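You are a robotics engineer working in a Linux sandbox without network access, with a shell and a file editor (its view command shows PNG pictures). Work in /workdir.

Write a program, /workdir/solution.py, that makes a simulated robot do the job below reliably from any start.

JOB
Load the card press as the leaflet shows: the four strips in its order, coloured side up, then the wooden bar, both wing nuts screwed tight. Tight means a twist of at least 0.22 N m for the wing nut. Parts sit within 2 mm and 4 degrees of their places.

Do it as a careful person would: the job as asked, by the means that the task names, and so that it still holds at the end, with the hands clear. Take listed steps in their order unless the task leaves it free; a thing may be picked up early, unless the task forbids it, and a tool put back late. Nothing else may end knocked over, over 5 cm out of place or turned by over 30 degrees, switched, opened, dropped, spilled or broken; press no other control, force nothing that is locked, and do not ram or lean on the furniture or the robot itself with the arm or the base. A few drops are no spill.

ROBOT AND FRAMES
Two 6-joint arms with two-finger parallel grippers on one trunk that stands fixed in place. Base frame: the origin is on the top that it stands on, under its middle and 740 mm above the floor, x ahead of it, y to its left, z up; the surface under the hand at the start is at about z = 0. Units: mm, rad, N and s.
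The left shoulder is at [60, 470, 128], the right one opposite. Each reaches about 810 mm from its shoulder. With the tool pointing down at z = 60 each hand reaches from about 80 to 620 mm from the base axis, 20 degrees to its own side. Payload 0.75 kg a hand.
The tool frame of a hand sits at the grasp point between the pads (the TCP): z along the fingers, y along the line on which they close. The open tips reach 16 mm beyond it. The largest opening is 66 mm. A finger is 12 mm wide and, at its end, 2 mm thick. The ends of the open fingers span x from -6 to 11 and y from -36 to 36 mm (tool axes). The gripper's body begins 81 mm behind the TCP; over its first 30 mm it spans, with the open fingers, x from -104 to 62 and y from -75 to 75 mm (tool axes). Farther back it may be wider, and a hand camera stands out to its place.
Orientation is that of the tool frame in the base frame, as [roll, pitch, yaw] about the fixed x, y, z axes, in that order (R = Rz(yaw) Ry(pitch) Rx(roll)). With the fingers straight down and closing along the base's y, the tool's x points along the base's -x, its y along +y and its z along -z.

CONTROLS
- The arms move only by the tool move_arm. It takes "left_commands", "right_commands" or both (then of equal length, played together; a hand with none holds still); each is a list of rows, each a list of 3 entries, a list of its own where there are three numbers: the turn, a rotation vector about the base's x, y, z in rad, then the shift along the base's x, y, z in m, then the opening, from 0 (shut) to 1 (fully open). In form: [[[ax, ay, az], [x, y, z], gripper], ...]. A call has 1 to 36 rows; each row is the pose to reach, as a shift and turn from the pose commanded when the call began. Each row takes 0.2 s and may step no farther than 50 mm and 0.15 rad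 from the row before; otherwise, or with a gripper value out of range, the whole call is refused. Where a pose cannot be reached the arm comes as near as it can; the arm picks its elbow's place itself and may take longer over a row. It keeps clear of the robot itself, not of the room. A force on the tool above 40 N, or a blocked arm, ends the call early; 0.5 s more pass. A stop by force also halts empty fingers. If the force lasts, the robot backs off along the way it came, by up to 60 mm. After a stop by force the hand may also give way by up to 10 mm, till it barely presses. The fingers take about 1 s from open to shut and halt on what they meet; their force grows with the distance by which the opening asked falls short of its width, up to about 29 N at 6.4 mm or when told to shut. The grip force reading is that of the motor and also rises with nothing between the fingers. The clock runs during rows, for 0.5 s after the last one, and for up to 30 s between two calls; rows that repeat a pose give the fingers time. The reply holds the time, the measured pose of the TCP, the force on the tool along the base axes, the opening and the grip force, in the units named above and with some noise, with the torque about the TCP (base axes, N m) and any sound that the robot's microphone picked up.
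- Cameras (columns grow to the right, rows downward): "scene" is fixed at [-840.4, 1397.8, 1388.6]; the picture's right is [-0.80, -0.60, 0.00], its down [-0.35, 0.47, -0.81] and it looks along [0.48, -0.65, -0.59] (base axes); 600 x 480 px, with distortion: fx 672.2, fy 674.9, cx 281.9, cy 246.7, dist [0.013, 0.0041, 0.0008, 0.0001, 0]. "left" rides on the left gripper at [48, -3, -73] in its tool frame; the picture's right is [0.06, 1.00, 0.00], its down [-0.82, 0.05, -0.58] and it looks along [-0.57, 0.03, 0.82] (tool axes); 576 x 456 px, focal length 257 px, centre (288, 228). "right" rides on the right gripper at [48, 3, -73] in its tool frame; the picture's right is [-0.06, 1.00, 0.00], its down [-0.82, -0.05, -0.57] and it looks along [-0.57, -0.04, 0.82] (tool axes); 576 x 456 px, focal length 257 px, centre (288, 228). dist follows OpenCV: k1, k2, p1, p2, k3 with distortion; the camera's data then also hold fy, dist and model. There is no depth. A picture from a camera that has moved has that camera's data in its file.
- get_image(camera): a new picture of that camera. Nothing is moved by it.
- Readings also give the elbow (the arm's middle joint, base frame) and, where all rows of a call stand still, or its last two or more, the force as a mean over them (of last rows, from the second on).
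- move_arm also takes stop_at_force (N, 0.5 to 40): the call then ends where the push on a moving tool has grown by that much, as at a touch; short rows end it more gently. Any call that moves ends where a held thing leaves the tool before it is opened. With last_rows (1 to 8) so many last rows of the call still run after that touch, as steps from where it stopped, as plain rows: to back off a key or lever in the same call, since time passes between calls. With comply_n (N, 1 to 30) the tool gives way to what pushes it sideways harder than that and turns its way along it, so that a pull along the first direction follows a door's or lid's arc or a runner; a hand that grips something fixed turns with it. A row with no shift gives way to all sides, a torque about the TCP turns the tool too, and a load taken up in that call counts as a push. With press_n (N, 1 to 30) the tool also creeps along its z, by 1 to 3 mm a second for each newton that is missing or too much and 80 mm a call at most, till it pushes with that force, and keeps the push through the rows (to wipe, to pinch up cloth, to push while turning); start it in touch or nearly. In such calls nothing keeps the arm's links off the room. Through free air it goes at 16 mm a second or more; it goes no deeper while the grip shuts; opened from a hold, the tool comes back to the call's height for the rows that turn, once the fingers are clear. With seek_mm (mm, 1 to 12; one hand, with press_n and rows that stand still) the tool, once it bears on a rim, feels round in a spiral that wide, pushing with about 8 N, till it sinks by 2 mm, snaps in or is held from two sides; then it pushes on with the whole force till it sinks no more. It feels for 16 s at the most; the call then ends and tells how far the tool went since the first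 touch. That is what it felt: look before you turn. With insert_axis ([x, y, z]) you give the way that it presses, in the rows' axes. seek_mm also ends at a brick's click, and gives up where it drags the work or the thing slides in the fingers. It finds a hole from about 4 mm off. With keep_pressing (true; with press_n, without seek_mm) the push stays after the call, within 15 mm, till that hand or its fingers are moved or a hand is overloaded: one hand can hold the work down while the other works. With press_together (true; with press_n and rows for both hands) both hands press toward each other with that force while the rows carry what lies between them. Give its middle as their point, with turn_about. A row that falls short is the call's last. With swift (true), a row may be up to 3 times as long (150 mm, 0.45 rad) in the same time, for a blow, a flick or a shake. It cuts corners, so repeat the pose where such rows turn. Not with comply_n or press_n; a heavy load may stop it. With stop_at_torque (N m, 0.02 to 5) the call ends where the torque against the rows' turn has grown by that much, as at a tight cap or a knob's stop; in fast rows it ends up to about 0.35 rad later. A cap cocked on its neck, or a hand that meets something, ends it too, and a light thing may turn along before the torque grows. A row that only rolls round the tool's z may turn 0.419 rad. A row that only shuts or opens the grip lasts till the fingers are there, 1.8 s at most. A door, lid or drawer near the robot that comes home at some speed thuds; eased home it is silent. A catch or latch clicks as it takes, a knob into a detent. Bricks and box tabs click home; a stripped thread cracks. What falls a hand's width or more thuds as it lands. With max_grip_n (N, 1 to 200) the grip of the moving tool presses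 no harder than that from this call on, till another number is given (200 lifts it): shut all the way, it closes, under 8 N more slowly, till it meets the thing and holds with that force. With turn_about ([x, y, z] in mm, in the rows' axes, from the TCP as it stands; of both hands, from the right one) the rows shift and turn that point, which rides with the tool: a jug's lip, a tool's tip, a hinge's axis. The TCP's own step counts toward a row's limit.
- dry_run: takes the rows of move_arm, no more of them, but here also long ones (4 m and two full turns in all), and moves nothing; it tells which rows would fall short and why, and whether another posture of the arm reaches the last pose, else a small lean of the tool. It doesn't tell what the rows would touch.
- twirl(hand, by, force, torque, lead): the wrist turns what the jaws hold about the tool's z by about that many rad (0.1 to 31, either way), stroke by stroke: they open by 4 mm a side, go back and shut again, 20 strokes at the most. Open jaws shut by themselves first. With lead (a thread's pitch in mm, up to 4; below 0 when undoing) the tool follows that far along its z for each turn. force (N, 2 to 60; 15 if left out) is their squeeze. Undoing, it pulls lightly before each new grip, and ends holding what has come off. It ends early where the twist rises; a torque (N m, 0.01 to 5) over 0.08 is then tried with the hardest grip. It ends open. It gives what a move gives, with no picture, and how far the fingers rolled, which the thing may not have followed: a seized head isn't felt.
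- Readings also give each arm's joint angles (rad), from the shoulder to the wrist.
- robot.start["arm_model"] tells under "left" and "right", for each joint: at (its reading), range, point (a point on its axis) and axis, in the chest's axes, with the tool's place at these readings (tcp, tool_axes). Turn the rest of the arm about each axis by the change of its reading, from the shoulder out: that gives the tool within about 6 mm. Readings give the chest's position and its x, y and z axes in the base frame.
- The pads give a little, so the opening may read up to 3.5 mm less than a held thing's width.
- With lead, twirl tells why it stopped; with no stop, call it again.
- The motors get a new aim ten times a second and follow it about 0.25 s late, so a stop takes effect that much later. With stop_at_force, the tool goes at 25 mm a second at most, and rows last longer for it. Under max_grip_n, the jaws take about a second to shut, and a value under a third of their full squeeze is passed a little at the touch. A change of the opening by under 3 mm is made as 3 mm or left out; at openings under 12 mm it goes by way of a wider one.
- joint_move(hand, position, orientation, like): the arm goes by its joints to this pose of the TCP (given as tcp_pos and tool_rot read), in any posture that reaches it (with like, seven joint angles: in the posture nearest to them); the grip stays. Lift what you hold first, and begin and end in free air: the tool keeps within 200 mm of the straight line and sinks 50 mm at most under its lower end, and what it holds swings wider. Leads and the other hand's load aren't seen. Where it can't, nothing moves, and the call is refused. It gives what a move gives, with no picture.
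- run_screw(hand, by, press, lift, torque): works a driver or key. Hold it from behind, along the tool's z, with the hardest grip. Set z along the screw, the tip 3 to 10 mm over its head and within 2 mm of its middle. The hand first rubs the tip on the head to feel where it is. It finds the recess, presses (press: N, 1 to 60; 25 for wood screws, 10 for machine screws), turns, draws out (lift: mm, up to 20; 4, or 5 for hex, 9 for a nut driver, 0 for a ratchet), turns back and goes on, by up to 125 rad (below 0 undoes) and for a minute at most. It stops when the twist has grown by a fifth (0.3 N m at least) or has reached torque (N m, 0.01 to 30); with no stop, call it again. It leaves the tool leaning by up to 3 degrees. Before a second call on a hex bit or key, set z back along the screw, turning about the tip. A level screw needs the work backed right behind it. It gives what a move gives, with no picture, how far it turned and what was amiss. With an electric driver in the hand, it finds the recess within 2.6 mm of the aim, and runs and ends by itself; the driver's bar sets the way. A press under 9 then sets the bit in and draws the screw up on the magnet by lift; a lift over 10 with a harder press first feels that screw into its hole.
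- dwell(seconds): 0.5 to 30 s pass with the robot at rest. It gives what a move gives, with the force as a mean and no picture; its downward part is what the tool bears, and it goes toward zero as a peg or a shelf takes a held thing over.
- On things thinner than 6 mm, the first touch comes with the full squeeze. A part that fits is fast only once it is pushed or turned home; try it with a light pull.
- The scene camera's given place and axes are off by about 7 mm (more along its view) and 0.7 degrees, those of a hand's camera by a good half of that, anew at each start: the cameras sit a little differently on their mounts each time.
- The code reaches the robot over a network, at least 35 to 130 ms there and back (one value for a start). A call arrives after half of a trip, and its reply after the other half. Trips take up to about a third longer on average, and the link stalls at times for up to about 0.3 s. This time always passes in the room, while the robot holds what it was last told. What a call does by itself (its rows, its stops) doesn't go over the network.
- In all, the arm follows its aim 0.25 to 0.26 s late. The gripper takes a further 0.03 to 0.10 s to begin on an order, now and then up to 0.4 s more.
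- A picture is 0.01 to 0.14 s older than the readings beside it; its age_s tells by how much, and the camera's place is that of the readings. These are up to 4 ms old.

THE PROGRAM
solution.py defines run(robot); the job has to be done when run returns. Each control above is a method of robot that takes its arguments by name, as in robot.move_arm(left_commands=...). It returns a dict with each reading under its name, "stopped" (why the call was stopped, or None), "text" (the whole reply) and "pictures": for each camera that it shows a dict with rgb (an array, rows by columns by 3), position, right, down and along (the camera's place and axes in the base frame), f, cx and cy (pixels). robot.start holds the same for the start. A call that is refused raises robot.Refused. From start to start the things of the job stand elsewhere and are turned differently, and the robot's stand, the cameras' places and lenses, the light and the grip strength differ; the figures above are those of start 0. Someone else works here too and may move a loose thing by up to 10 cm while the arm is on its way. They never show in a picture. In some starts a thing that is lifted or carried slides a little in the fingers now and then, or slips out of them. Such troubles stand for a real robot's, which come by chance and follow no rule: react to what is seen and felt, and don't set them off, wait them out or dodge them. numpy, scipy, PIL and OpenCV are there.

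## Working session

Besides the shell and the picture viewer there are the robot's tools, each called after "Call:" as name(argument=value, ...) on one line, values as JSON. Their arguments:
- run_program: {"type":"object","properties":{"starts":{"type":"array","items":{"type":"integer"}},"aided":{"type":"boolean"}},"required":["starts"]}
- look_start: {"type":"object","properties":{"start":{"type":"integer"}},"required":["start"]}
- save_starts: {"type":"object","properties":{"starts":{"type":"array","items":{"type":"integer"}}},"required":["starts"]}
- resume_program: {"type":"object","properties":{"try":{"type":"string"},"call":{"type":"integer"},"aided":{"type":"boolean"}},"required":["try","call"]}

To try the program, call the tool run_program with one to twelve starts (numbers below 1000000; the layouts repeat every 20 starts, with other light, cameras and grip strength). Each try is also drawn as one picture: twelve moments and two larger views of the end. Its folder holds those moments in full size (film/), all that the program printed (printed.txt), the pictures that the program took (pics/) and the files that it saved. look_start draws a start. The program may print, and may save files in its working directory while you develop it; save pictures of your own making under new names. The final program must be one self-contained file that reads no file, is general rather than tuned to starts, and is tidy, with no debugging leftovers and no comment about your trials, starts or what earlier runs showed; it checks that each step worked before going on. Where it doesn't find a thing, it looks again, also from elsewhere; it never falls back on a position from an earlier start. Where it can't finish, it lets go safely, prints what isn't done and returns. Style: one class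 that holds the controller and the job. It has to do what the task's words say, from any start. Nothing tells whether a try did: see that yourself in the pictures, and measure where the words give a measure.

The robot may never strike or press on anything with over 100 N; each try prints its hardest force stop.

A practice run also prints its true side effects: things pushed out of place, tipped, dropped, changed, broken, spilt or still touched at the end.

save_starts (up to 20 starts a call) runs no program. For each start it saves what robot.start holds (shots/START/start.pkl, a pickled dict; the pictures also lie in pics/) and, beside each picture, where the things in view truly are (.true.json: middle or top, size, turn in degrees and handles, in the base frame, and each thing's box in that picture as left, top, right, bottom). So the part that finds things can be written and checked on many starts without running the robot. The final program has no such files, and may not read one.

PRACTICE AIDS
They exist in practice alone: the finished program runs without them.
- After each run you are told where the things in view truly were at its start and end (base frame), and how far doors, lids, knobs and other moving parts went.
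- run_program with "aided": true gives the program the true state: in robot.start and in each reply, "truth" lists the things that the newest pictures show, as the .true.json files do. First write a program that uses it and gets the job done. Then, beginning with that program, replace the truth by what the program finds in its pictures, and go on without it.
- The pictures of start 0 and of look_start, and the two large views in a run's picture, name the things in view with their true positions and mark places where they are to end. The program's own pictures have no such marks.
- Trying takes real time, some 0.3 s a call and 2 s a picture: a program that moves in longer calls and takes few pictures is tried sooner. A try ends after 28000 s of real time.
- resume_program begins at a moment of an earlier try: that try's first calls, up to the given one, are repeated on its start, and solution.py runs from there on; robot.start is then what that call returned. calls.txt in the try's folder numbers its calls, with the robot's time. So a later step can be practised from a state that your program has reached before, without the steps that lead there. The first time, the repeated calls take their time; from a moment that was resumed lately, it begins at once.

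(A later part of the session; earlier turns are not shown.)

View /workdir/v/l.png

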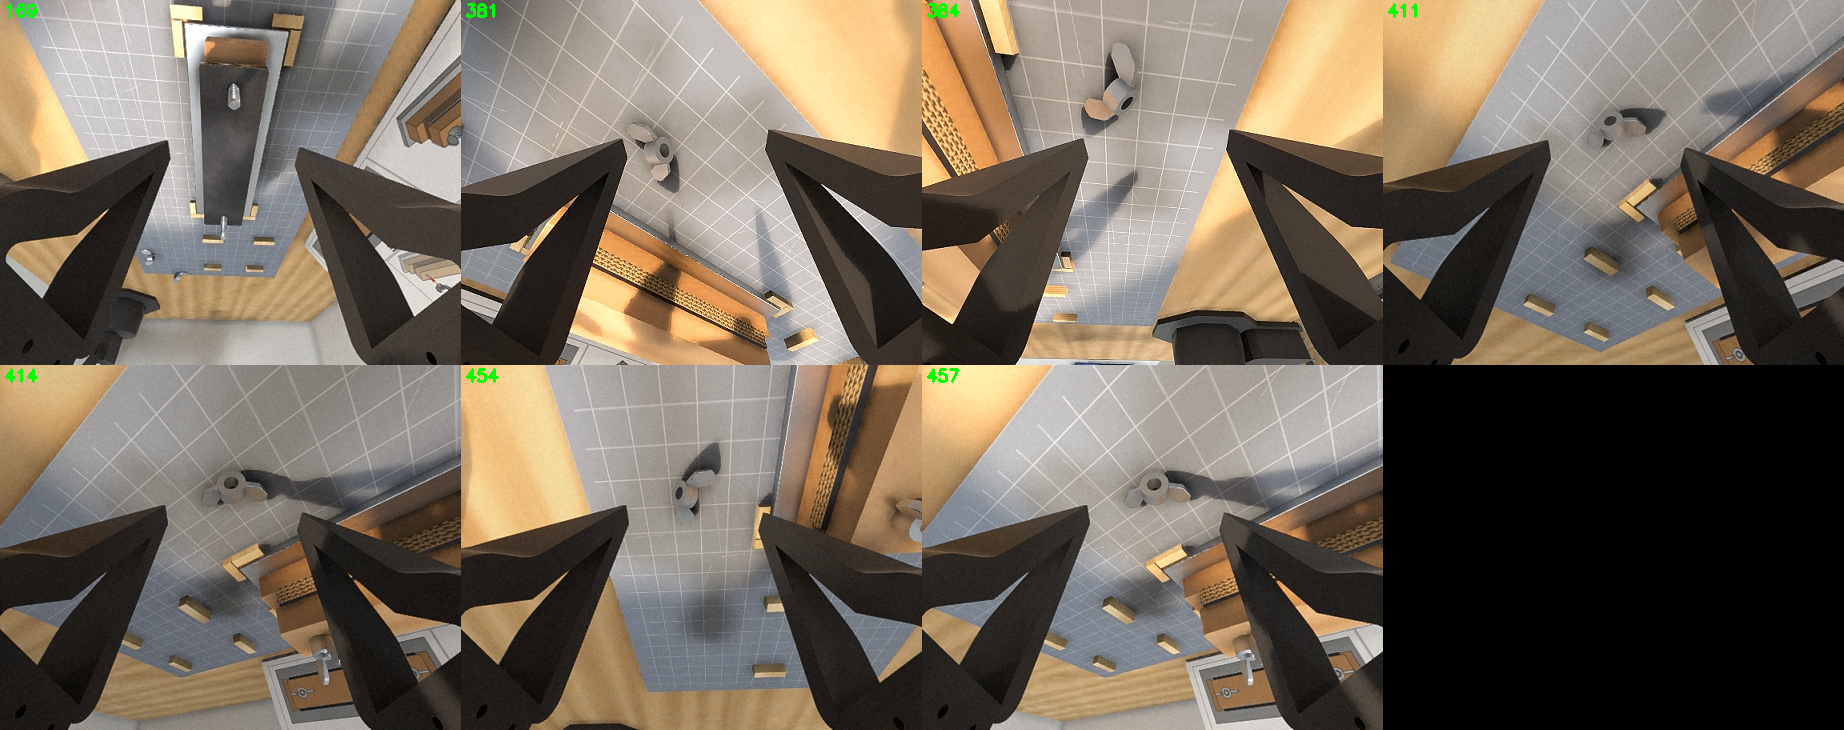

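```bash
cd /workdir; ls; wc -l src/*.py; cat build.sh; cat src/a_math.py src/l_const.py
```

```text
__pycache__
build.sh
dev.py
ed.py
fake.py
fit0.pkl
full.py
g0.py
g1.py
g2.py
g3.py
g4.py
g5.py
g6.py
g7.py
job.py
k0.py
k1.py
k10.py
k11.py
k2.py
k3.py
k4.py
k5.py
k6.py
k7.py
k8.py
k9.py
mkviews.py
mont.py
mont2.py
mont3.py
old
pics
plot.py
runs
shots
solution.py
src
start0
t0.py
t1.py
t2.py
t3.py
t4.py
tab.py
v
viz.py
vv.py
  208 src/a_math.py
  134 src/b_grid.py
   24 src/c_press.py
   74 src/d_edges.py
  108 src/e_slab.py
  157 src/f_nut.py
   45 src/g_page.py
   20 src/l_const.py
  307 src/m_ctrl.py
  129 src/n_slab.py
  313 src/o_nut.py
 1519 total
#!/bin/sh
cd /workdir; cat src/[a-z]_*.py > job.py
"""Loads the card press: four strips in the leaflet's order, the bar, two wing nuts.

All work is done in the press's frame (origin under its middle, y along it, z up from the
table). Each arm calibrates itself on the printed grid of the board. Units: mm, rad, N, s.
"""
from types import SimpleNamespace

import cv2
import numpy as np
from scipy import ndimage
from scipy.spatial.transform import Rotation

X, Y, Z = np.eye(3)
JOINTS = [0, 1, 3, 4, 5, 6]

BOARD_TOP = 8.0
BOARD_X, BOARD_Y = (-170.0, 130.0), (-350.0, 350.0)
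GRID = 20.0
BLOCK_TOP = 36.0
STUD_Y, STUD_TOP, STUD_RADIUS = 80.0, 77.0, 4.0
STRIP = np.array([50.0, 190.0, 3.0])
BAR = np.array([42.0, 200.0, 18.0])
HOLE_RADIUS = 4.5
BLOCK = np.array([46.0, 216.0, 20.0])
BOSS_RADIUS, BOSS_HEIGHT = 8.0, 9.0
WING = [(7.8, 1.8), (16, 5.2), (20.3, 13.5), (20, 15), (18.3, 19), (16, 19.8), (12.2, 18.3), (7, 9)]
NUT_MIDDLE = np.array([0, 0, 10.0])
# Ways in which a nut comes to rest: the bore's tilt and the roll about it, in degrees.
NUT_ATTITUDES = [(0, 0), (90, 0), (90, 20), (90, -20), (106, 25), (106, -25), (122, 0), (136, 0)]
PAGE_WIDTH, PAGE_SLOPE, PAGE_FOOT = 420.0, np.radians(60), 5.0
# Where the leaflet's steps 2 to 5 draw the strip that comes next, from the middle of its foot.
STEPS = np.array([(-50, 228, 0), (51, 228, 0), (152, 228, 0), (-151, 141, 0)], float)
# The printed colours as shares of the paper's.
INKS = {"black": (0.2, 0.2, 0.22), "blue": (0.23, 0.34, 0.64), "red": (0.7, 0.23, 0.23),
        "white": (0.92, 0.9, 0.86)}
FINGER_TIP = 16.0
FINGER = np.array([[6, 0, 16], [-6, 0, 16], [6, 2, 16], [-22, 6, -58], [22, 34, -50], [-22, 60, -58]], float)
FULL_OPENING = 66.0
# Points on the outside of the gripper: its fingers, rail, camera, motor and the wrist.
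HAND = np.array([(x, side * y, z) for side in (-1, 1) for x, y, z in (
    (0, 12, -10), (0, 25, -45), (12, 75, -81), (-12, 75, -81), (12, 45, -81), (-12, 45, -81), (0, 75, -105),
    (62, 22, -75), (62, 22, -105), (-55, 30, -90), (-104, 30, -100), (-104, 0, -100), (-100, 30, -150),
    (-50, 35, -150), (40, 30, -150), (0, 40, -200))], float)
# What stands in the gripper's way. Boxes round the press and the strips' rests, as middle and
# half size; posts round the trunk and the arms' feet, as x, y, radius and height in the base frame.
BOXES = np.array([[(0, 0, 0), (50, 125, 18)], [(0, 0, 0), (25, 108, 87)],
                  [(30, 240, 0), (70, 95, 18)], [(30, -240, 0), (70, 95, 18)]], float)
POSTS = np.array([(0, 0, 50, 60), (0, 0, 35, 120), (-25, 0, 35, 400), (60, 470, 68, 300), (60, -470, 68, 300),
                  (60, 470, 112, 12), (60, -470, 112, 12)], float)


# ---------------------------------------------------------------- frames

def turn(vector):
    return cv2.Rodrigues(np.asarray(vector, float))[0]


def frame(rotation=np.eye(3), place=(0, 0, 0)):
    pose = np.eye(4)
    pose[:3, :3], pose[:3, 3] = rotation, place
    return pose


def squared(matrix):
    """The rotation nearest to a rounded matrix."""
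    left, _, right = np.linalg.svd(matrix)
    return left @ right


def inverse(pose):
    return frame(pose[:3, :3].T, -pose[:3, :3].T @ pose[:3, 3])


def carry(pose, points):
    return np.asarray(points, float) @ pose[:3, :3].T + pose[:3, 3]


def offset(start, end):
    """Turn and shift from one pose to another, along the outer axes."""
    spin = Rotation.from_matrix(end[:3, :3] @ start[:3, :3].T).as_rotvec()
    return np.r_[spin, end[:3, 3] - start[:3, 3]]


def nudged(pose, step):
    return frame(turn(step[:3]) @ pose[:3, :3], pose[:3, 3] + step[3:])


def shifted(pose, shift):
    return frame(pose[:3, :3], pose[:3, 3] + shift)


def withdrawn(pose, by):
    return shifted(pose, -by * pose[:3, 2])


def downward(place, yaw, lean=0.0):
    """Fingers down, the camera on the side opposite to yaw; lean tips the hand off that side."""
    return frame(turn(yaw * Z) @ np.diag([-1.0, 1, -1]) @ turn(lean * Y), place)


def spread(angle, length):
    return np.diag([np.radians(angle) ** 2] * 3 + [length ** 2] * 3)


def unit(vectors):
    return vectors / np.maximum(np.linalg.norm(vectors, axis=-1, keepdims=True), 1e-12)


def wrapped(angle):
    return (angle + np.pi) % (2 * np.pi) - np.pi


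# ---------------------------------------------------------------- arm kinematics

def chain(arm, joints):
    """The tool's pose as the robot reads it, with each joint's axis and a point on it."""
    link, axes, points = np.eye(4), [], []
    for axis, point, angle in zip(arm.axes, arm.points, joints - arm.zero):
        axes.append(link[:3, :3] @ axis)
        points.append(carry(link, point))
        rotation = turn(axis * angle)
        link = link @ frame(rotation, point - rotation @ point)
    return link @ arm.tool, np.array(axes), np.array(points)


def jacobian(place, axes, points):
    return np.r_[axes.T, np.cross(axes, place - points).T]


def solve_joints(arm, pose, joints):
    """Joint angles near the given ones for a read pose, and the distance that is left."""
    scale = np.array([200.0] * 3 + [1.0] * 3)
    for _ in range(40):
        tool, axes, points = chain(arm, joints)
        miss = offset(tool, pose) * scale
        if np.abs(miss).max() < 0.01:
            break
        slope = jacobian(tool[:3, 3], axes, points) * scale[:, None]
        step = np.linalg.solve(slope.T @ slope + 25 * np.eye(6), slope.T @ miss)
        joints = joints + step / max(1.0, np.abs(step).max() / 0.5)
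    return joints, np.linalg.norm(miss)


def read_joints(arm, reply):
    """Joint angles from the rounded readings, refined by the tool's pose."""
    joints = np.array(reply[arm.name + "_joint angles"])[JOINTS]
    pose = frame(Rotation.from_euler("xyz", reply[arm.name + "_tool_rot"]).as_matrix(),
                 reply[arm.name + "_tcp_pos"])
    tool, axes, points = chain(arm, joints)
    scale = np.array([1500.0] * 3 + [10.0] * 3)
    slope = jacobian(tool[:3, 3], axes, points) * scale[:, None]
    return joints + np.linalg.solve(slope.T @ slope + 1500.0 ** 2 * np.eye(6),
                                    slope.T @ (offset(tool, pose) * scale))


def footing(arm):
    """From the arm's read frame to the press's. arm.errors holds, three numbers each, the
    foot's turn and shift, then six joint offsets, then the camera's turn and shift."""
    rotation = turn(arm.errors[:3])
    return frame(rotation, arm.points[0] - rotation @ arm.points[0] + arm.errors[3:6])


def true_tool(arm, joints):
    return footing(arm) @ chain(arm, joints + arm.errors[6:12])[0]


def true_mount(arm):
    return nudged(arm.mount, arm.errors[12:])


def true_camera(arm, joints):
    """The camera's pose in the press's frame, and how it depends on the arm's errors."""
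    foot = footing(arm)
    tool, axes, points = chain(arm, joints + arm.errors[6:12])
    tool = foot @ tool
    camera = tool @ true_mount(arm)
    place = camera[:3, 3]
    slope = np.zeros((6, 18))
    slope[:, :3] = jacobian(place, np.eye(3), carry(foot, arm.points[0]))
    slope[3:, 3:6] = np.eye(3)
    slope[:, 6:12] = jacobian(place, axes @ foot[:3, :3].T, carry(foot, points))
    slope[:3, 12:15] = slope[3:, 15:] = tool[:3, :3]
    return camera, slope


def calibrate(arm):
    """Fits the arm's errors to all the camera poses that were measured on the grid."""
    prior = np.diag(1 / np.r_[0.004, 0.004, 0.03, 100, 100, 2, [0.03] * 6, [0.008] * 3, [3] * 3] ** 2)
    for _ in range(3):
        normal, pull = prior.copy(), prior @ (arm.guess - arm.errors)
        for joints, seen, weight in arm.fixes:
            camera, slope = true_camera(arm, joints)
            miss = offset(camera, seen)
            weight = weight / (1 + miss @ weight @ miss / 30)
            normal += slope.T @ weight @ slope
            pull += slope.T @ weight @ miss
        arm.errors = arm.errors + np.linalg.solve(normal, pull)
    arm.doubt = np.linalg.inv(normal)


def weight_sag(arm, joints):
    """How far the joints come to rest off their aims, on average."""
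    tool, axes, points = chain(arm, joints)
    levers = np.array([(points[2] - points[1]) / 300, (points[4] - points[2]) / 300, tool[:3, 2]])
    upper, fore, hand = (axes @ np.cross(Z, levers).T).T
    return np.array([0, 20 * upper[1] + 3 * fore[1] + 10 * hand[1], -13 * fore[2], 15 * hand[3],
                     9 * hand[4] + 27, 0]) / 1000


DITHER = np.array([9, 20, -16, 5, 6, 10]) / 1000
TRAVEL = 130.0
GRIP_ASIDE = 40.0
BOSS_GRIP = 0.5
TIPPING = np.radians(54)
PITCH, LEAD_IN = 1.25, 4.0
TWIST = 0.38
ATTEMPTS = 8
SEARCH_RADII = (1.4, 1.8, 2.5, 1.8, 3.0)
# Places to look from, for the left arm and mirrored for the right: x, y, z, yaw, lean.
PRESS_VIEWS = [(-30, 100, 210, -0.2, 0.1), (0, 110, 160, -1.0, 0.0), (-90, 60, 240, 0.0, 0.0),
               (40, 170, 200, -1.0, -0.2), (-60, 180, 250, -0.3, 0.2), (-90, 0, 200, -0.6, -0.2)]
SURVEY = [(-40, 110, 160, -0.4, 0.1), (-20, 100, 150, -1.1, 0.0), (0, 110, 140, -1.7, -0.2),
          (-30, 260, 140, -2.1, 0.4), (-70, 200, 140, 1.4, 0.2)]
OVERVIEWS = [(-130, 60, 220, 0.0, 0.3), (-70, 250, 230, 0.0, 0.4), (30, 230, 190, -1.57, 0.25)]
NUT_VIEWS = [(10, 70, 190, -3.0, 0.1), (10, 250, 190, -3.0, 0.1), (-90, 190, 170, -3.0, 0.25),
             (-100, 230, 170, 1.57, 0.2)]
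LEAFLET_VIEWS = [(-50, 40, 190, 0.0, -0.6), (-10, 110, 170, -0.2, -0.7), (-30, 120, 170, 0.3, -0.6)]
```

```bash
cd /workdir; cat src/m_ctrl.py
```

```text
class CardPressJob:
    """The controller of both arms, and the job."""

    def __init__(self, robot):
        self.robot = robot
        self.left, self.right = self.arms = [self.make_arm("left", 1), self.make_arm("right", -1)]
        self.press = np.eye(4)
        self.stack_top = BLOCK_TOP
        self.sightings = []

    def make_arm(self, name, side):
        start = self.robot.start
        model, picture = start["arm_model"][name], start["pictures"][name]
        chest = frame(squared(np.array(start["chest axes"]).T), np.round(start["chest position"]))
        arm = SimpleNamespace(
            name=name, side=side, zero=np.array(model["at"])[JOINTS],
            limits=np.array(model["range"])[JOINTS],
            axes=unit(np.array(model["axis"])[JOINTS]) @ chest[:3, :3].T,
            points=carry(chest, np.array(model["point"])[JOINTS]),
            tool=chest @ frame(squared(np.array(model["tool_axes"]).T), model["tcp"]),
            errors=np.zeros(18), guess=np.zeros(18), fixes=[], doubt=None,
            opening=start[name + "_opening"], grip=1.0, trim=np.zeros(6), parked=False, overviews=[],
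            source=None, screwed=False)
        arm.joints = read_joints(arm, start)
        arm.mount = inverse(chain(arm, arm.joints)[0]) @ self.read_camera(picture)
        arm.aim = arm.joints - weight_sag(arm, arm.joints)
        return arm

    # ------------------------------------------------------------ moving

    def act(self, control, **arguments):
        reply = getattr(self.robot, control)(**arguments)
        for arm in self.arms:
            arm.joints, arm.opening = read_joints(arm, reply), reply[arm.name + "_opening"]
            arm.force = np.array(reply[arm.name + "_wrist_force"])
            arm.torque = np.array(reply[arm.name + "_ft_torque"])
        return reply

    def pose(self, arm):
        return true_tool(arm, arm.joints)

    def sag(self, arm, joints):
        return weight_sag(arm, joints) + arm.trim

    def posture(self, arm, pose, near=None):
        """The joint readings at which the tool truly has this pose, or None if out of reach."""
        read = inverse(footing(arm)) @ pose
        if near is None:
            reach = read[:3, 3] - 200 * read[:3, 2] - arm.points[0]
            bearing, yaw = np.arctan2(reach[1], reach[0]), np.arctan2(-read[0, 1], read[1, 1])
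            near = np.array([-arm.side * bearing, 0.2, 1.5, 0, 1.4, arm.side * wrapped(yaw - bearing)])
        joints, miss = solve_joints(arm, read, near + arm.errors[6:12])
        joints = joints - arm.errors[6:12]
        free = (joints > arm.limits[:, 0] + 0.06) & (joints < arm.limits[:, 1] - 0.06)
        return joints if miss < 0.5 and free.all() and joints[2] > 0.5 and joints[4] > 0.25 else None

    @staticmethod
    def rows(arm, aims):
        start = chain(arm, arm.aim)[0]
        steps = [offset(start, chain(arm, aim)[0]) for aim in aims]
        return {arm.name + "_commands": [[step[:3].tolist(), (step[3:] / 1000).tolist(), arm.grip]
                                         for step in steps]}

    def play(self, arm, aims, **options):
        """Sends a list of joint aims as rows. Returns why it was stopped, or None."""
        arm.parked = False
        for first in range(0, len(aims), 36):
            batch = aims[first:first + 36]
            reply = self.act("move_arm", **self.rows(arm, batch), **options)
            arm.aim = batch[-1]
            if reply["stopped"] or "out of reach" in reply["text"]:
                arm.aim = arm.joints - self.sag(arm, arm.joints)
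                return reply["stopped"] or "out of reach"
        return None

    def between(self, arm, start, end, stride):
        """Joint aims from one to another, no farther apart than a row may step."""
        count = 1
        while True:
            aims = [start + (end - start) * k / count for k in range(count + 1)]
            tools = [chain(arm, aim)[0] for aim in aims]
            steps = np.array([offset(a, b) for a, b in zip(tools, tools[1:])])
            excess = max(np.linalg.norm(steps[:, :3], axis=1).max() / 0.14,
                         np.linalg.norm(steps[:, 3:], axis=1).max() / stride)
            if excess <= 1:
                return aims[1:]
            count = int(np.ceil(count * excess))

    def reach(self, arm, pose, near=None):
        joints = self.posture(arm, pose, near)
        if joints is None:
            raise RuntimeError(f"the {arm.name} hand cannot reach {pose[:3, 3].round()}")
        return joints - self.sag(arm, joints)

    def allowed(self, arm, poses):
        """Whether the robot would let the arm go to these poses in turn."""
        aims = [arm.aim] + [self.reach(arm, pose) for pose in poses]
        way = [aim for start, end in zip(aims, aims[1:]) for aim in np.linspace(start, end, 7)[1:]]
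        return "every row is in reach" in self.robot.dry_run(**self.rows(arm, way))["text"]

    def go(self, arm, pose, stride=40.0):
        """Goes by the joints to a pose, through free air, and eases in."""
        aims = self.between(arm, arm.aim, self.reach(arm, pose), stride)
        before = aims[-2] if len(aims) > 1 else arm.aim
        return self.play(arm, aims[:-1] + [0.25 * before + 0.75 * aims[-1], aims[-1], aims[-1]])

    def line(self, arm, pose, stride):
        """Joint aims that take the tool straight to a pose."""
        start = true_tool(arm, arm.aim + self.sag(arm, arm.aim))
        way = offset(start, pose)
        count = int(max(np.linalg.norm(way[3:]) / stride, np.linalg.norm(way[:3]) / 0.12)) + 1
        return [self.reach(arm, nudged(start, way * k / count), arm.aim) for k in range(1, count + 1)]

    def glide(self, arm, pose, stride=15.0, **options):
        aims = self.line(arm, pose, stride)
        return self.play(arm, aims + aims[-1:], **options)

    def shaken(self, aims, strength=1.0, fade=8):
        """The aims with a dither that breaks the joints' friction and dies away at the end."""
        aims = list(aims) + [aims[-1]] * fade
        sizes = np.minimum(1, np.arange(len(aims))[::-1] / max(fade, 1)) * strength
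        return [aim + DITHER * size * (-1) ** k for k, (aim, size) in enumerate(zip(aims, sizes))]

    def settle(self, arm, pose, within=1.0, tries=4):
        """Brings the tool close to a nearby pose in free air. Returns the miss."""
        for done in range(tries):
            self.play(arm, self.shaken(self.line(arm, pose, 10.0), 1.6, 12))
            arm.trim = arm.trim + (arm.joints - arm.aim - self.sag(arm, arm.joints)) * 0.9 / (1 + done / 2)
            miss = offset(self.pose(arm), pose)
            if np.linalg.norm(miss[3:]) < within:
                break
        return miss

    def feel_down(self, arm, touching, radius, depth):
        """Lowers the tool past the pose at which what it holds touches the studs' tips, circling
        with a light push so that the holes find them."""
        self.settle(arm, shifted(touching, 4 * Z), 0.9, 3)
        rows = np.arange(32)
        heights = np.interp(rows, [0, 6, 26, 31], [3, -2, -5, -depth])
        asides = np.interp(rows, [6, 10, 26, 30], [0, radius, radius, 0]) * np.exp(0.65j * rows)
        self.play(arm, self.shaken([self.reach(arm, shifted(touching, [aside.real, aside.imag, height]), arm.aim)
                                    for aside, height in zip(asides, heights)], 1.2, 4))

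    def set_grip(self, arm, opening, force=None):
        options = {} if force is None else {"max_grip_n": force}
        arm.grip = float(np.clip(opening / FULL_OPENING, 0, 1))
        self.play(arm, [arm.aim] * 3, **options)

    # ------------------------------------------------------------ looking

    @staticmethod
    def read_camera(picture):
        axes = np.array([picture["right"], picture["down"], picture["along"]]).T
        return frame(squared(axes), picture["position"])

    def snap(self, arm):
        """A picture from the hand, posed as the arm's calibration has it."""
        picture = self.robot.get_image(camera=arm.name)["pictures"][arm.name]
        joints = solve_joints(arm, self.read_camera(picture) @ inverse(arm.mount), arm.joints)[0]
        return SimpleNamespace(
            rgb=np.ascontiguousarray(picture["rgb"], np.uint8), focal=picture["f"], joints=joints,
            centre=np.array([picture["cx"], picture["cy"]]) - 0.5, pose=true_camera(arm, joints)[0],
            opening=arm.opening)

    def look(self, arm):
        """A picture from the hand; the grid in it improves the arm's calibration."""
        view = self.snap(arm)
        pixels, directions = grid_marks(view)
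        slope = true_camera(arm, view.joints)[1]
        doubt = slope @ arm.doubt @ slope.T + spread(0.1, 0.3)
        if len(pixels) > 200:
            start = view.pose
            if np.trace(doubt[:3, :3]) > np.radians(0.7) ** 2:
                start, doubt = rough_on_grid(view, pixels, directions), spread(0.7, 1.5)
            self.take_fix(arm, view, pixels, directions, start, doubt)
        view.tones = np.log(cv2.GaussianBlur(view.rgb.astype(np.float32), (0, 0), 0.6) + 40)
        return self.pose_view(arm, view)

    @staticmethod
    def pose_view(arm, view):
        view.pose, view.tool = true_camera(arm, view.joints)[0], true_tool(arm, view.joints)
        view.fingers = finger_mask(view)
        return view

    def take_fix(self, arm, view, pixels, directions, start, doubt):
        pose = fit_on_grid(view, pixels, directions, start, doubt)[0]
        pose, told, agrees = fit_on_grid(view, pixels, directions, pose, spread(0.5, 1.5))
        if agrees:
            weight = np.linalg.inv(np.linalg.inv(told + 1e-6 * np.eye(6)) + spread(0.03, 0.12))
            arm.fixes.append((view.joints, pose, weight))
            calibrate(arm)
        return agrees

    def find_press(self, arm):
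        """Ties the arm's frame to the press, looking from one place after another."""
        other = self.other(arm)
        middle = -other.guess[3:6] if other.fixes else np.array([320.0, 0, 0])
        for _ in self.visit(arm, PRESS_VIEWS, middle):
            view = self.pose_view(arm, self.snap(arm))
            pixels, directions = grid_marks(view)
            if len(pixels) < 200:
                continue
            view.pose = rough_on_grid(view, pixels, directions)
            cell = press_cell(view)
            if cell is None:
                continue
            arm.errors[3:6] = arm.guess[3:6] = -cell
            if self.take_fix(arm, view, pixels, directions, shifted(view.pose, -cell), spread(0.7, 1.5)):
                return
            arm.errors[:] = arm.guess[:] = 0
        raise RuntimeError("the press was not found")

    def park(self, arm):
        if not arm.parked:
            self.rise(arm, TRAVEL)
            self.go(arm, footing(arm) @ downward(arm.points[0] * [1, 1, 0] + [220, 0, 230], 0))
            arm.parked = True

    def rise(self, arm, height):
        """Takes the tool straight up to a height, or as far as the arm reaches."""
        pose = self.pose(arm)
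        for lift in np.arange(height - pose[2, 3], 5, -10):
            if self.posture(arm, shifted(pose, lift * Z), arm.joints) is not None:
                self.glide(arm, shifted(pose, lift * Z), 25.0)
                return

    def other(self, arm):
        return self.left if arm is self.right else self.right

    def take_turn(self, arm):
        """Clears the other arm out of the way and lifts this one over all things, its hand open."""
        self.park(self.other(arm))
        self.rise(arm, TRAVEL)
        if arm.grip < 1:
            self.set_grip(arm, FULL_OPENING, 200)

    def visit(self, arm, spots, origin=0.0):
        """Goes to each of these places that the arm reaches."""
        self.take_turn(arm)
        for x, y, z, yaw, lean in spots:
            for closer in (0, 30, 60):
                place = origin + np.array([x, arm.side * (y + closer), z - closer / 2])
                pose = downward(place, arm.side * yaw, lean)
                if self.posture(arm, pose) is not None:
                    self.go(arm, pose)
                    yield pose
                    break

    def overview(self, arm, spots):
        return (self.look(arm) for _ in self.visit(arm, spots))

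    def survey(self, arm):
        """Looks at the arm's half of the table from varied postures, which calibrates it."""
        self.find_press(arm)
        views = list(self.overview(arm, SURVEY + OVERVIEWS))
        if len(arm.fixes) < 5:
            raise RuntimeError(f"the {arm.name} arm could not be calibrated")
        for view in views:
            self.pose_view(arm, view)
        arm.overviews = views[-len(OVERVIEWS):]
        return views[:3]

    def measure_press(self, views):
        flat = np.diag([1e-8, 1e-8, 1e-4, 1, 1, 0.01])
        block = frame(place=(BLOCK_TOP - BLOCK[2] / 2) * Z)
        pose, in_sight, met = fit_outline(views, slab_outline(BLOCK, False), block, flat, (4, 3, 2, 2))
        if met.sum() < 0.6 * in_sight.sum():
            raise RuntimeError("the press could not be measured")
        self.press = frame(turn(offset(block, pose)[2] * Z), pose[:3, 3] * [1, 1, 0])


    def read_leaflet(self):
        views = []
        for arm in (self.right, self.left) * 2:
            views = views[-len(LEAFLET_VIEWS):] + list(self.overview(arm, LEAFLET_VIEWS))
            order = read_order(views)
            if order is not None:
                return order
        raise RuntimeError("the leaflet could not be read")

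    def let_go(self, arm):
        """Sets down what the hand holds where it was taken from, and lifts the hand."""
        if arm.source is not None and arm.opening > 4:
            self.rise(arm, TRAVEL)
            self.go(arm, shifted(arm.source, 60 * Z))
            self.settle(arm, shifted(arm.source, 15 * Z), 2.0, 2)
            self.play(arm, self.shaken(self.line(arm, shifted(arm.source, 1.5 * Z), 2.0)))
        self.release(arm, 16)
        self.rise(arm, TRAVEL)

    def release(self, arm, by):
        arm.source = None
        self.set_grip(arm, arm.opening + by, 200)

    def insist(self, step, *arguments):
        """Does a step; where it fails, frees the hands and does it anew."""
        for attempt in range(1, ATTEMPTS + 1):
            try:
                return step(*arguments)
            except RuntimeError as trouble:
                for arm in self.arms:
                    if not arm.parked:
                        self.let_go(arm)
                if attempt == ATTEMPTS:
                    raise
                print(f"Trying again: {trouble}")
```

```bash
cd /workdir; cat src/n_slab.py; cat src/e_slab.py
```

```text
    # ------------------------------------------------------------ strips and bar

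    def locate_slab(self, part):
        """Finds a loose part in the newest overviews, else looks from one place after another."""
        if not part.sought:
            part.sought = True
            pose = spot_slab(self.left.overviews + self.right.overviews, part, self.stack_top)
            if pose is not None:
                return pose
        for arm in sorted(self.arms, key=lambda arm: arm.parked):
            for view in self.overview(arm, OVERVIEWS[::-1] + SURVEY + NUT_VIEWS):
                pose = spot_slab([view], part, self.stack_top)
                if pose is not None:
                    return pose
        raise RuntimeError(f"{part.name} was not found")

    def seat(self, arm, part, bottom):
        """The part's pose on the studs at a height, its -y end on the arm's side."""
        return self.press @ frame(turn(np.pi * (arm.side > 0) * Z), (bottom + part.size[2] / 2) * Z)

    def plan_slab_grip(self, part, lying):
        """An arm, the part's pose with the held end as its -y end, and the tool's pose on it."""
        depth = min(part.size[2] + 2.0, 12.0)
        plans = []
        for arm in self.arms:
            for pose in (lying, lying @ frame(turn(np.pi * Z))):
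                spot = carry(pose, [0, -GRIP_ASIDE, part.size[2] / 2 - depth])
                ground = BOARD_TOP if on_board(spot, 30) else 0.0
                raised = max(0.0, ground + 1.0 - spot[2])
                for lean in (-0.1, -0.2, -0.3, -0.4, -0.5):
                    hold = downward([0, -GRIP_ASIDE, part.size[2] / 2 - depth + raised], np.pi / 2, lean)
                    hold = hold @ frame(place=-FINGER_TIP * Z)
                    postures = [self.posture(arm, tool) for tool in (
                        pose @ hold, shifted(pose @ hold, 80 * Z), self.seat(arm, part, STUD_TOP + 20) @ hold)]
                    if all(joints is not None for joints in postures):
                        cost = (sum(10 * max(0, 0.95 - joints[2]) for joints in postures) - 3 * lean
                                + 0.3 * abs(postures[0][5]) - arm.side * pose[1, 3] / 100)
                        plans.append((cost, arm, pose, hold))
        for _, arm, pose, hold in sorted(plans, key=lambda plan: plan[0]):
            if self.allowed(arm, [shifted(pose @ hold, 80 * Z), pose @ hold]):
                return arm, pose, hold
        raise RuntimeError(f"{part.name} is out of reach")

    def pick_slab(self, part, lying):
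        """Grips a part by its long edges, near one hole, and lifts it.

        Returns the arm and the part's pose in the tool's frame."""
        arm, pose, hold = self.plan_slab_grip(part, lying)
        self.take_turn(arm)
        self.go(arm, shifted(pose @ hold, 80 * Z))
        views = [self.look(arm)]
        pose, share = fit_slab(views, part, pose, spread(3, 5))
        if share > 0.65:
            self.settle(arm, shifted(pose @ hold, 25 * Z), 2.0, 2)
            views.append(self.look(arm))
            pose, share = fit_slab(views, part, pose, spread(2, 3))
        if share <= 0.65:
            raise RuntimeError(f"{part.name} is not where it was seen")
        self.settle(arm, pose @ hold, 1.3, 3)
        self.set_grip(arm, 0, part.squeeze)
        if abs(arm.opening - part.size[0]) > 4.5:
            self.release(arm, FULL_OPENING)
            raise RuntimeError(f"{part.name} was missed")
        arm.source = self.pose(arm)
        self.rise(arm, STUD_TOP + 35)
        return arm, inverse(arm.source) @ pose

    def held_slab(self, arm, part, grip):
        """The part's pose in the tool's frame as the camera sees it now."""
        view = self.look(arm)
        if abs(arm.opening - part.size[0]) > 4.5:
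            raise RuntimeError(f"{part.name} slipped out of the fingers")
        tips = frame(place=(FINGER_TIP - 3) * Z)
        for pivot, slide in ((0, 0), (0.08, 0), (-0.08, 0), (0, 6), (0, -6), (0.18, 0), (-0.18, 0),
                             (0.3, 0), (-0.3, 0)):
            guess = view.tool @ tips @ frame(turn(pivot * Y), slide * X) @ inverse(tips) @ grip
            pose, share = fit_slab([view], part, guess, spread(3, 3))
            if share > 0.7:
                return inverse(view.tool) @ pose
        raise RuntimeError(f"{part.name} lies askew in the fingers")

    def on_studs(self, part, pose, below):
        """Whether both holes are round their studs, with the underside lower than a height."""
        holes = carry(inverse(self.press) @ pose, [[0, y, -part.size[2] / 2] for y in (-STUD_Y, STUD_Y)])
        misses = np.hypot(holes[:, 0], np.abs(holes[:, 1]) - STUD_Y)
        return misses.max() < 2.5 and holes[:, 2].max() < below

    def thread_slab(self, arm, part, grip):
        """Lowers a held part over both studs and lets go of it just above the stack."""
        def holding(bottom):
            return self.seat(arm, part, bottom) @ inverse(grip)

        def sunk(below):
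            return self.on_studs(part, self.pose(arm) @ grip, below)

        grip = self.held_slab(arm, part, grip)
        self.go(arm, holding(STUD_TOP + 18), 25.0)
        for radius in SEARCH_RADII:
            grip = self.held_slab(arm, part, grip)
            self.feel_down(arm, holding(STUD_TOP), radius, 10)
            grip = self.held_slab(arm, part, grip)
            if sunk(STUD_TOP - 3):
                break
            self.glide(arm, shifted(self.pose(arm), (STUD_TOP + 22 - (self.pose(arm) @ grip)[2, 3]) * Z), 5.0)
        else:
            raise RuntimeError(f"{part.name} would not go over the studs")
        arm.source = None
        for _ in range(3):
            self.play(arm, self.shaken(self.line(arm, holding(self.stack_top + 2.5), 2.0), fade=6))
            grip = self.held_slab(arm, part, grip)
            if sunk(self.stack_top + 7):
                break
        self.release(arm, 14)
        self.glide(arm, shifted(self.pose(arm), 35 * Z))

    def stacked(self, arm, part):
        """Whether the hand's camera sees the part lie on the stack."""
        pose, share = fit_slab([self.look(arm)], part, self.seat(arm, part, self.stack_top), spread(1, 2), False)
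        return share > 0.6 and self.on_studs(part, pose, self.stack_top + 2.5)

    def load_slab(self, part):
        pose = self.locate_slab(part)
        if not self.on_studs(part, pose, self.stack_top + 2.5):
            arm, grip = self.pick_slab(part, pose)
            self.thread_slab(arm, part, grip)
            if not self.stacked(arm, part):
                raise RuntimeError(f"{part.name} does not lie on the stack")
        self.stack_top += part.size[2]

def plan_view(view, image, height, step):
    """The image as it lies on a level, a row for each x; which of it is in sight; its corner."""
    corner = np.round(view.pose[:3, 3] + [0, 0, height - view.pose[2, 3]]) - [360, 360, 0]
    lattice = np.mgrid[0:720:step, 0:720:step, 0:1].reshape(3, -1).T + corner
    side = int(np.sqrt(len(lattice)))
    pixels = project(view, lattice).reshape(side, side, 2)
    steep = unit(lattice - view.pose[:3, 3])[:, 2].reshape(side, side) < -0.45
    clear = cv2.erode(1 - view.fingers, np.ones((3, 3), np.uint8), borderValue=0)
    return sample(image, pixels), steep & (sample(clear, pixels) > 0), corner


def board_colour(view):
    """The colour of the board in this picture, which stands for the light."""
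    spots = np.mgrid[-160:125:10, -340:345:10, 8:9].reshape(3, -1).T
    spots = spots[unit(spots - view.pose[:3, 3])[:, 2] < -0.3]
    pixels = project(view, spots)
    colours = sample(view.rgb, pixels).astype(float)
    grey = (np.ptp(colours, axis=1) < 0.3 * colours.max(1)) & (sample(view.fingers, pixels) == 0)
    return np.percentile(colours[grey], 55, axis=0) if grey.sum() > 20 else np.array([115.0, 118, 128])


def likeness(colours, ground, name):
    """From 0 to 1: how well colours pass for a named one, given the board's colour."""
    red, green, blue = np.moveaxis((colours + 5.0) / (ground + 5.0), -1, 0)
    level = (red + green + blue) / 3
    reddish, yellowish = (red - green) / level, (green - blue) / level
    hue = np.hypot(reddish, yellowish)
    margins = {
        "red": [(reddish - yellowish - 0.45) / 0.3],
        "blue": [(-reddish - yellowish - 0.45) / 0.3],
        "white": [(level - 1.1) / 0.3, (0.4 - hue) / 0.15],
        "black": [(0.85 - level) / 0.25, (0.5 - hue) / 0.2],
        "wood": [(yellowish - 0.15) / 0.15, (reddish - 0.1) / 0.15, (0.75 - reddish + yellowish) / 0.2],
    }[name]
    return np.clip(np.min(margins, axis=0), 0, 1)


def face_likeness(view, pose, part):
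    """How much of a slab's top face shows the part's colour."""
    face = np.mgrid[-15:16:10, -65:66:10, 0:1].reshape(3, -1).T + Z * part.size[2] / 2
    pixels = project(view, carry(pose, face))
    seen = ((pixels > 0) & (pixels < 2 * view.centre)).all(1) & (sample(view.fingers, pixels) == 0)
    if seen.sum() < 10:
        return 0.0
    return likeness(sample(view.rgb, pixels[seen]), board_colour(view), part.colour).mean()


def slab_guesses(view, part, height, step=2):
    """Level poses at which the part's colour fills its outline and edges run along it."""
    smooth = cv2.medianBlur(view.rgb, 5)
    plan, seen, corner = plan_view(view, smooth, height, step)
    tones = cv2.GaussianBlur(np.log(plan.astype(np.float32) + 40), (0, 0), 0.8)
    seen = cv2.erode(seen.astype(np.uint8), np.ones((5, 5), np.uint8)).astype(np.float32)
    colour = likeness(plan, board_colour(view), part.colour).astype(np.float32) * seen
    gradient = [cv2.Sobel(tones, -1, *order, scale=1 / 8) * seen[..., None] for order in ((0, 1), (1, 0))]
    width, length = np.round(part.size[:2] / step / 2).astype(int)
    middle, guesses = (len(plan) - 1) / 2, []
    for yaw in np.radians(np.arange(0, 180, 3.0)):
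        cos, sin = np.cos(yaw), np.sin(yaw)
        across, along = (np.minimum(np.linalg.norm(a * gradient[0] + b * gradient[1], axis=2) / 0.06, 1)
                         for a, b in ((cos, sin), (-sin, cos)))
        spin = cv2.getRotationMatrix2D((middle, middle), -np.degrees(yaw), 1)
        layers = cv2.warpAffine(np.dstack([across - along, colour]).astype(np.float32), spin, plan.shape[:2])
        sides = cv2.blur(layers[..., 0], (2 * length + 1, 1))
        ends = cv2.blur(-layers[..., 0], (1, 2 * width + 1))
        sides = np.roll(sides, width, 0), np.roll(sides, -width, 0)
        scores = (cv2.blur(layers[..., 1], (2 * length + 1, 2 * width + 1))
                  * (np.minimum(*sides) + 0.5 * sum(sides)
                     + 0.4 * (np.roll(ends, length, 1) + np.roll(ends, -length, 1))))
        for _ in range(2):
            _, score, _, spot = cv2.minMaxLoc(scores)
            cv2.circle(scores, spot, 12, 0, -1)
            column, row = cv2.invertAffineTransform(spin) @ [*spot, 1]
            guesses.append((score, yaw, corner + [row * step, column * step, -part.size[2] / 2]))
    kept = []
    for score, yaw, place in sorted(guesses, key=lambda guess: -guess[0]):
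        if score > 0.15 and all(np.linalg.norm(place - other[:3, 3]) > 8 for other in kept):
            kept.append(frame(turn(yaw * Z), place))
    return kept[:8]


def fit_slab(views, part, start, doubt, open_holes=True, least=110):
    """The part's pose near a guess, and how well the last picture bears it out, from 0 to 1.

    With fewer points of the outline in sight than least, the rest count as missed."""
    pose, in_sight, met = fit_outline(views, slab_outline(part.size, open_holes), start, doubt)
    hole_seen = not open_holes or met[-1, -48:].reshape(2, 24).sum(1).max() >= 12
    return pose, hole_seen * met[-1].sum() / max(in_sight[-1].sum(), least)


def spot_slab(views, part, stack_top):
    """The part's pose, wherever it lies in the pictures, or None."""
    best, best_share = None, 0.6
    for height in (BOARD_TOP + 14, BOARD_TOP + 2, stack_top + part.size[2], STUD_TOP + part.size[2] - 6):
        for view in views:
            for guess in slab_guesses(view, part, max(height, part.size[2] + 5)):
                pose, share = fit_slab([view], part, guess, spread(3, 5), least=180)
                if np.abs(pose[:2, 3]).max() < 6:
                    pose, share = fit_slab([view], part, guess, spread(3, 5), False, 180)
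                share *= min(1.0, 0.4 + 0.7 * face_likeness(view, pose, part))
                bare_press = np.abs(pose[:2, 3]).max() < 25 and pose[2, 3] < stack_top - 1
                if share > best_share and not bare_press:
                    best, best_share = pose, share
        if best_share > 0.8:
            break
    return best
```

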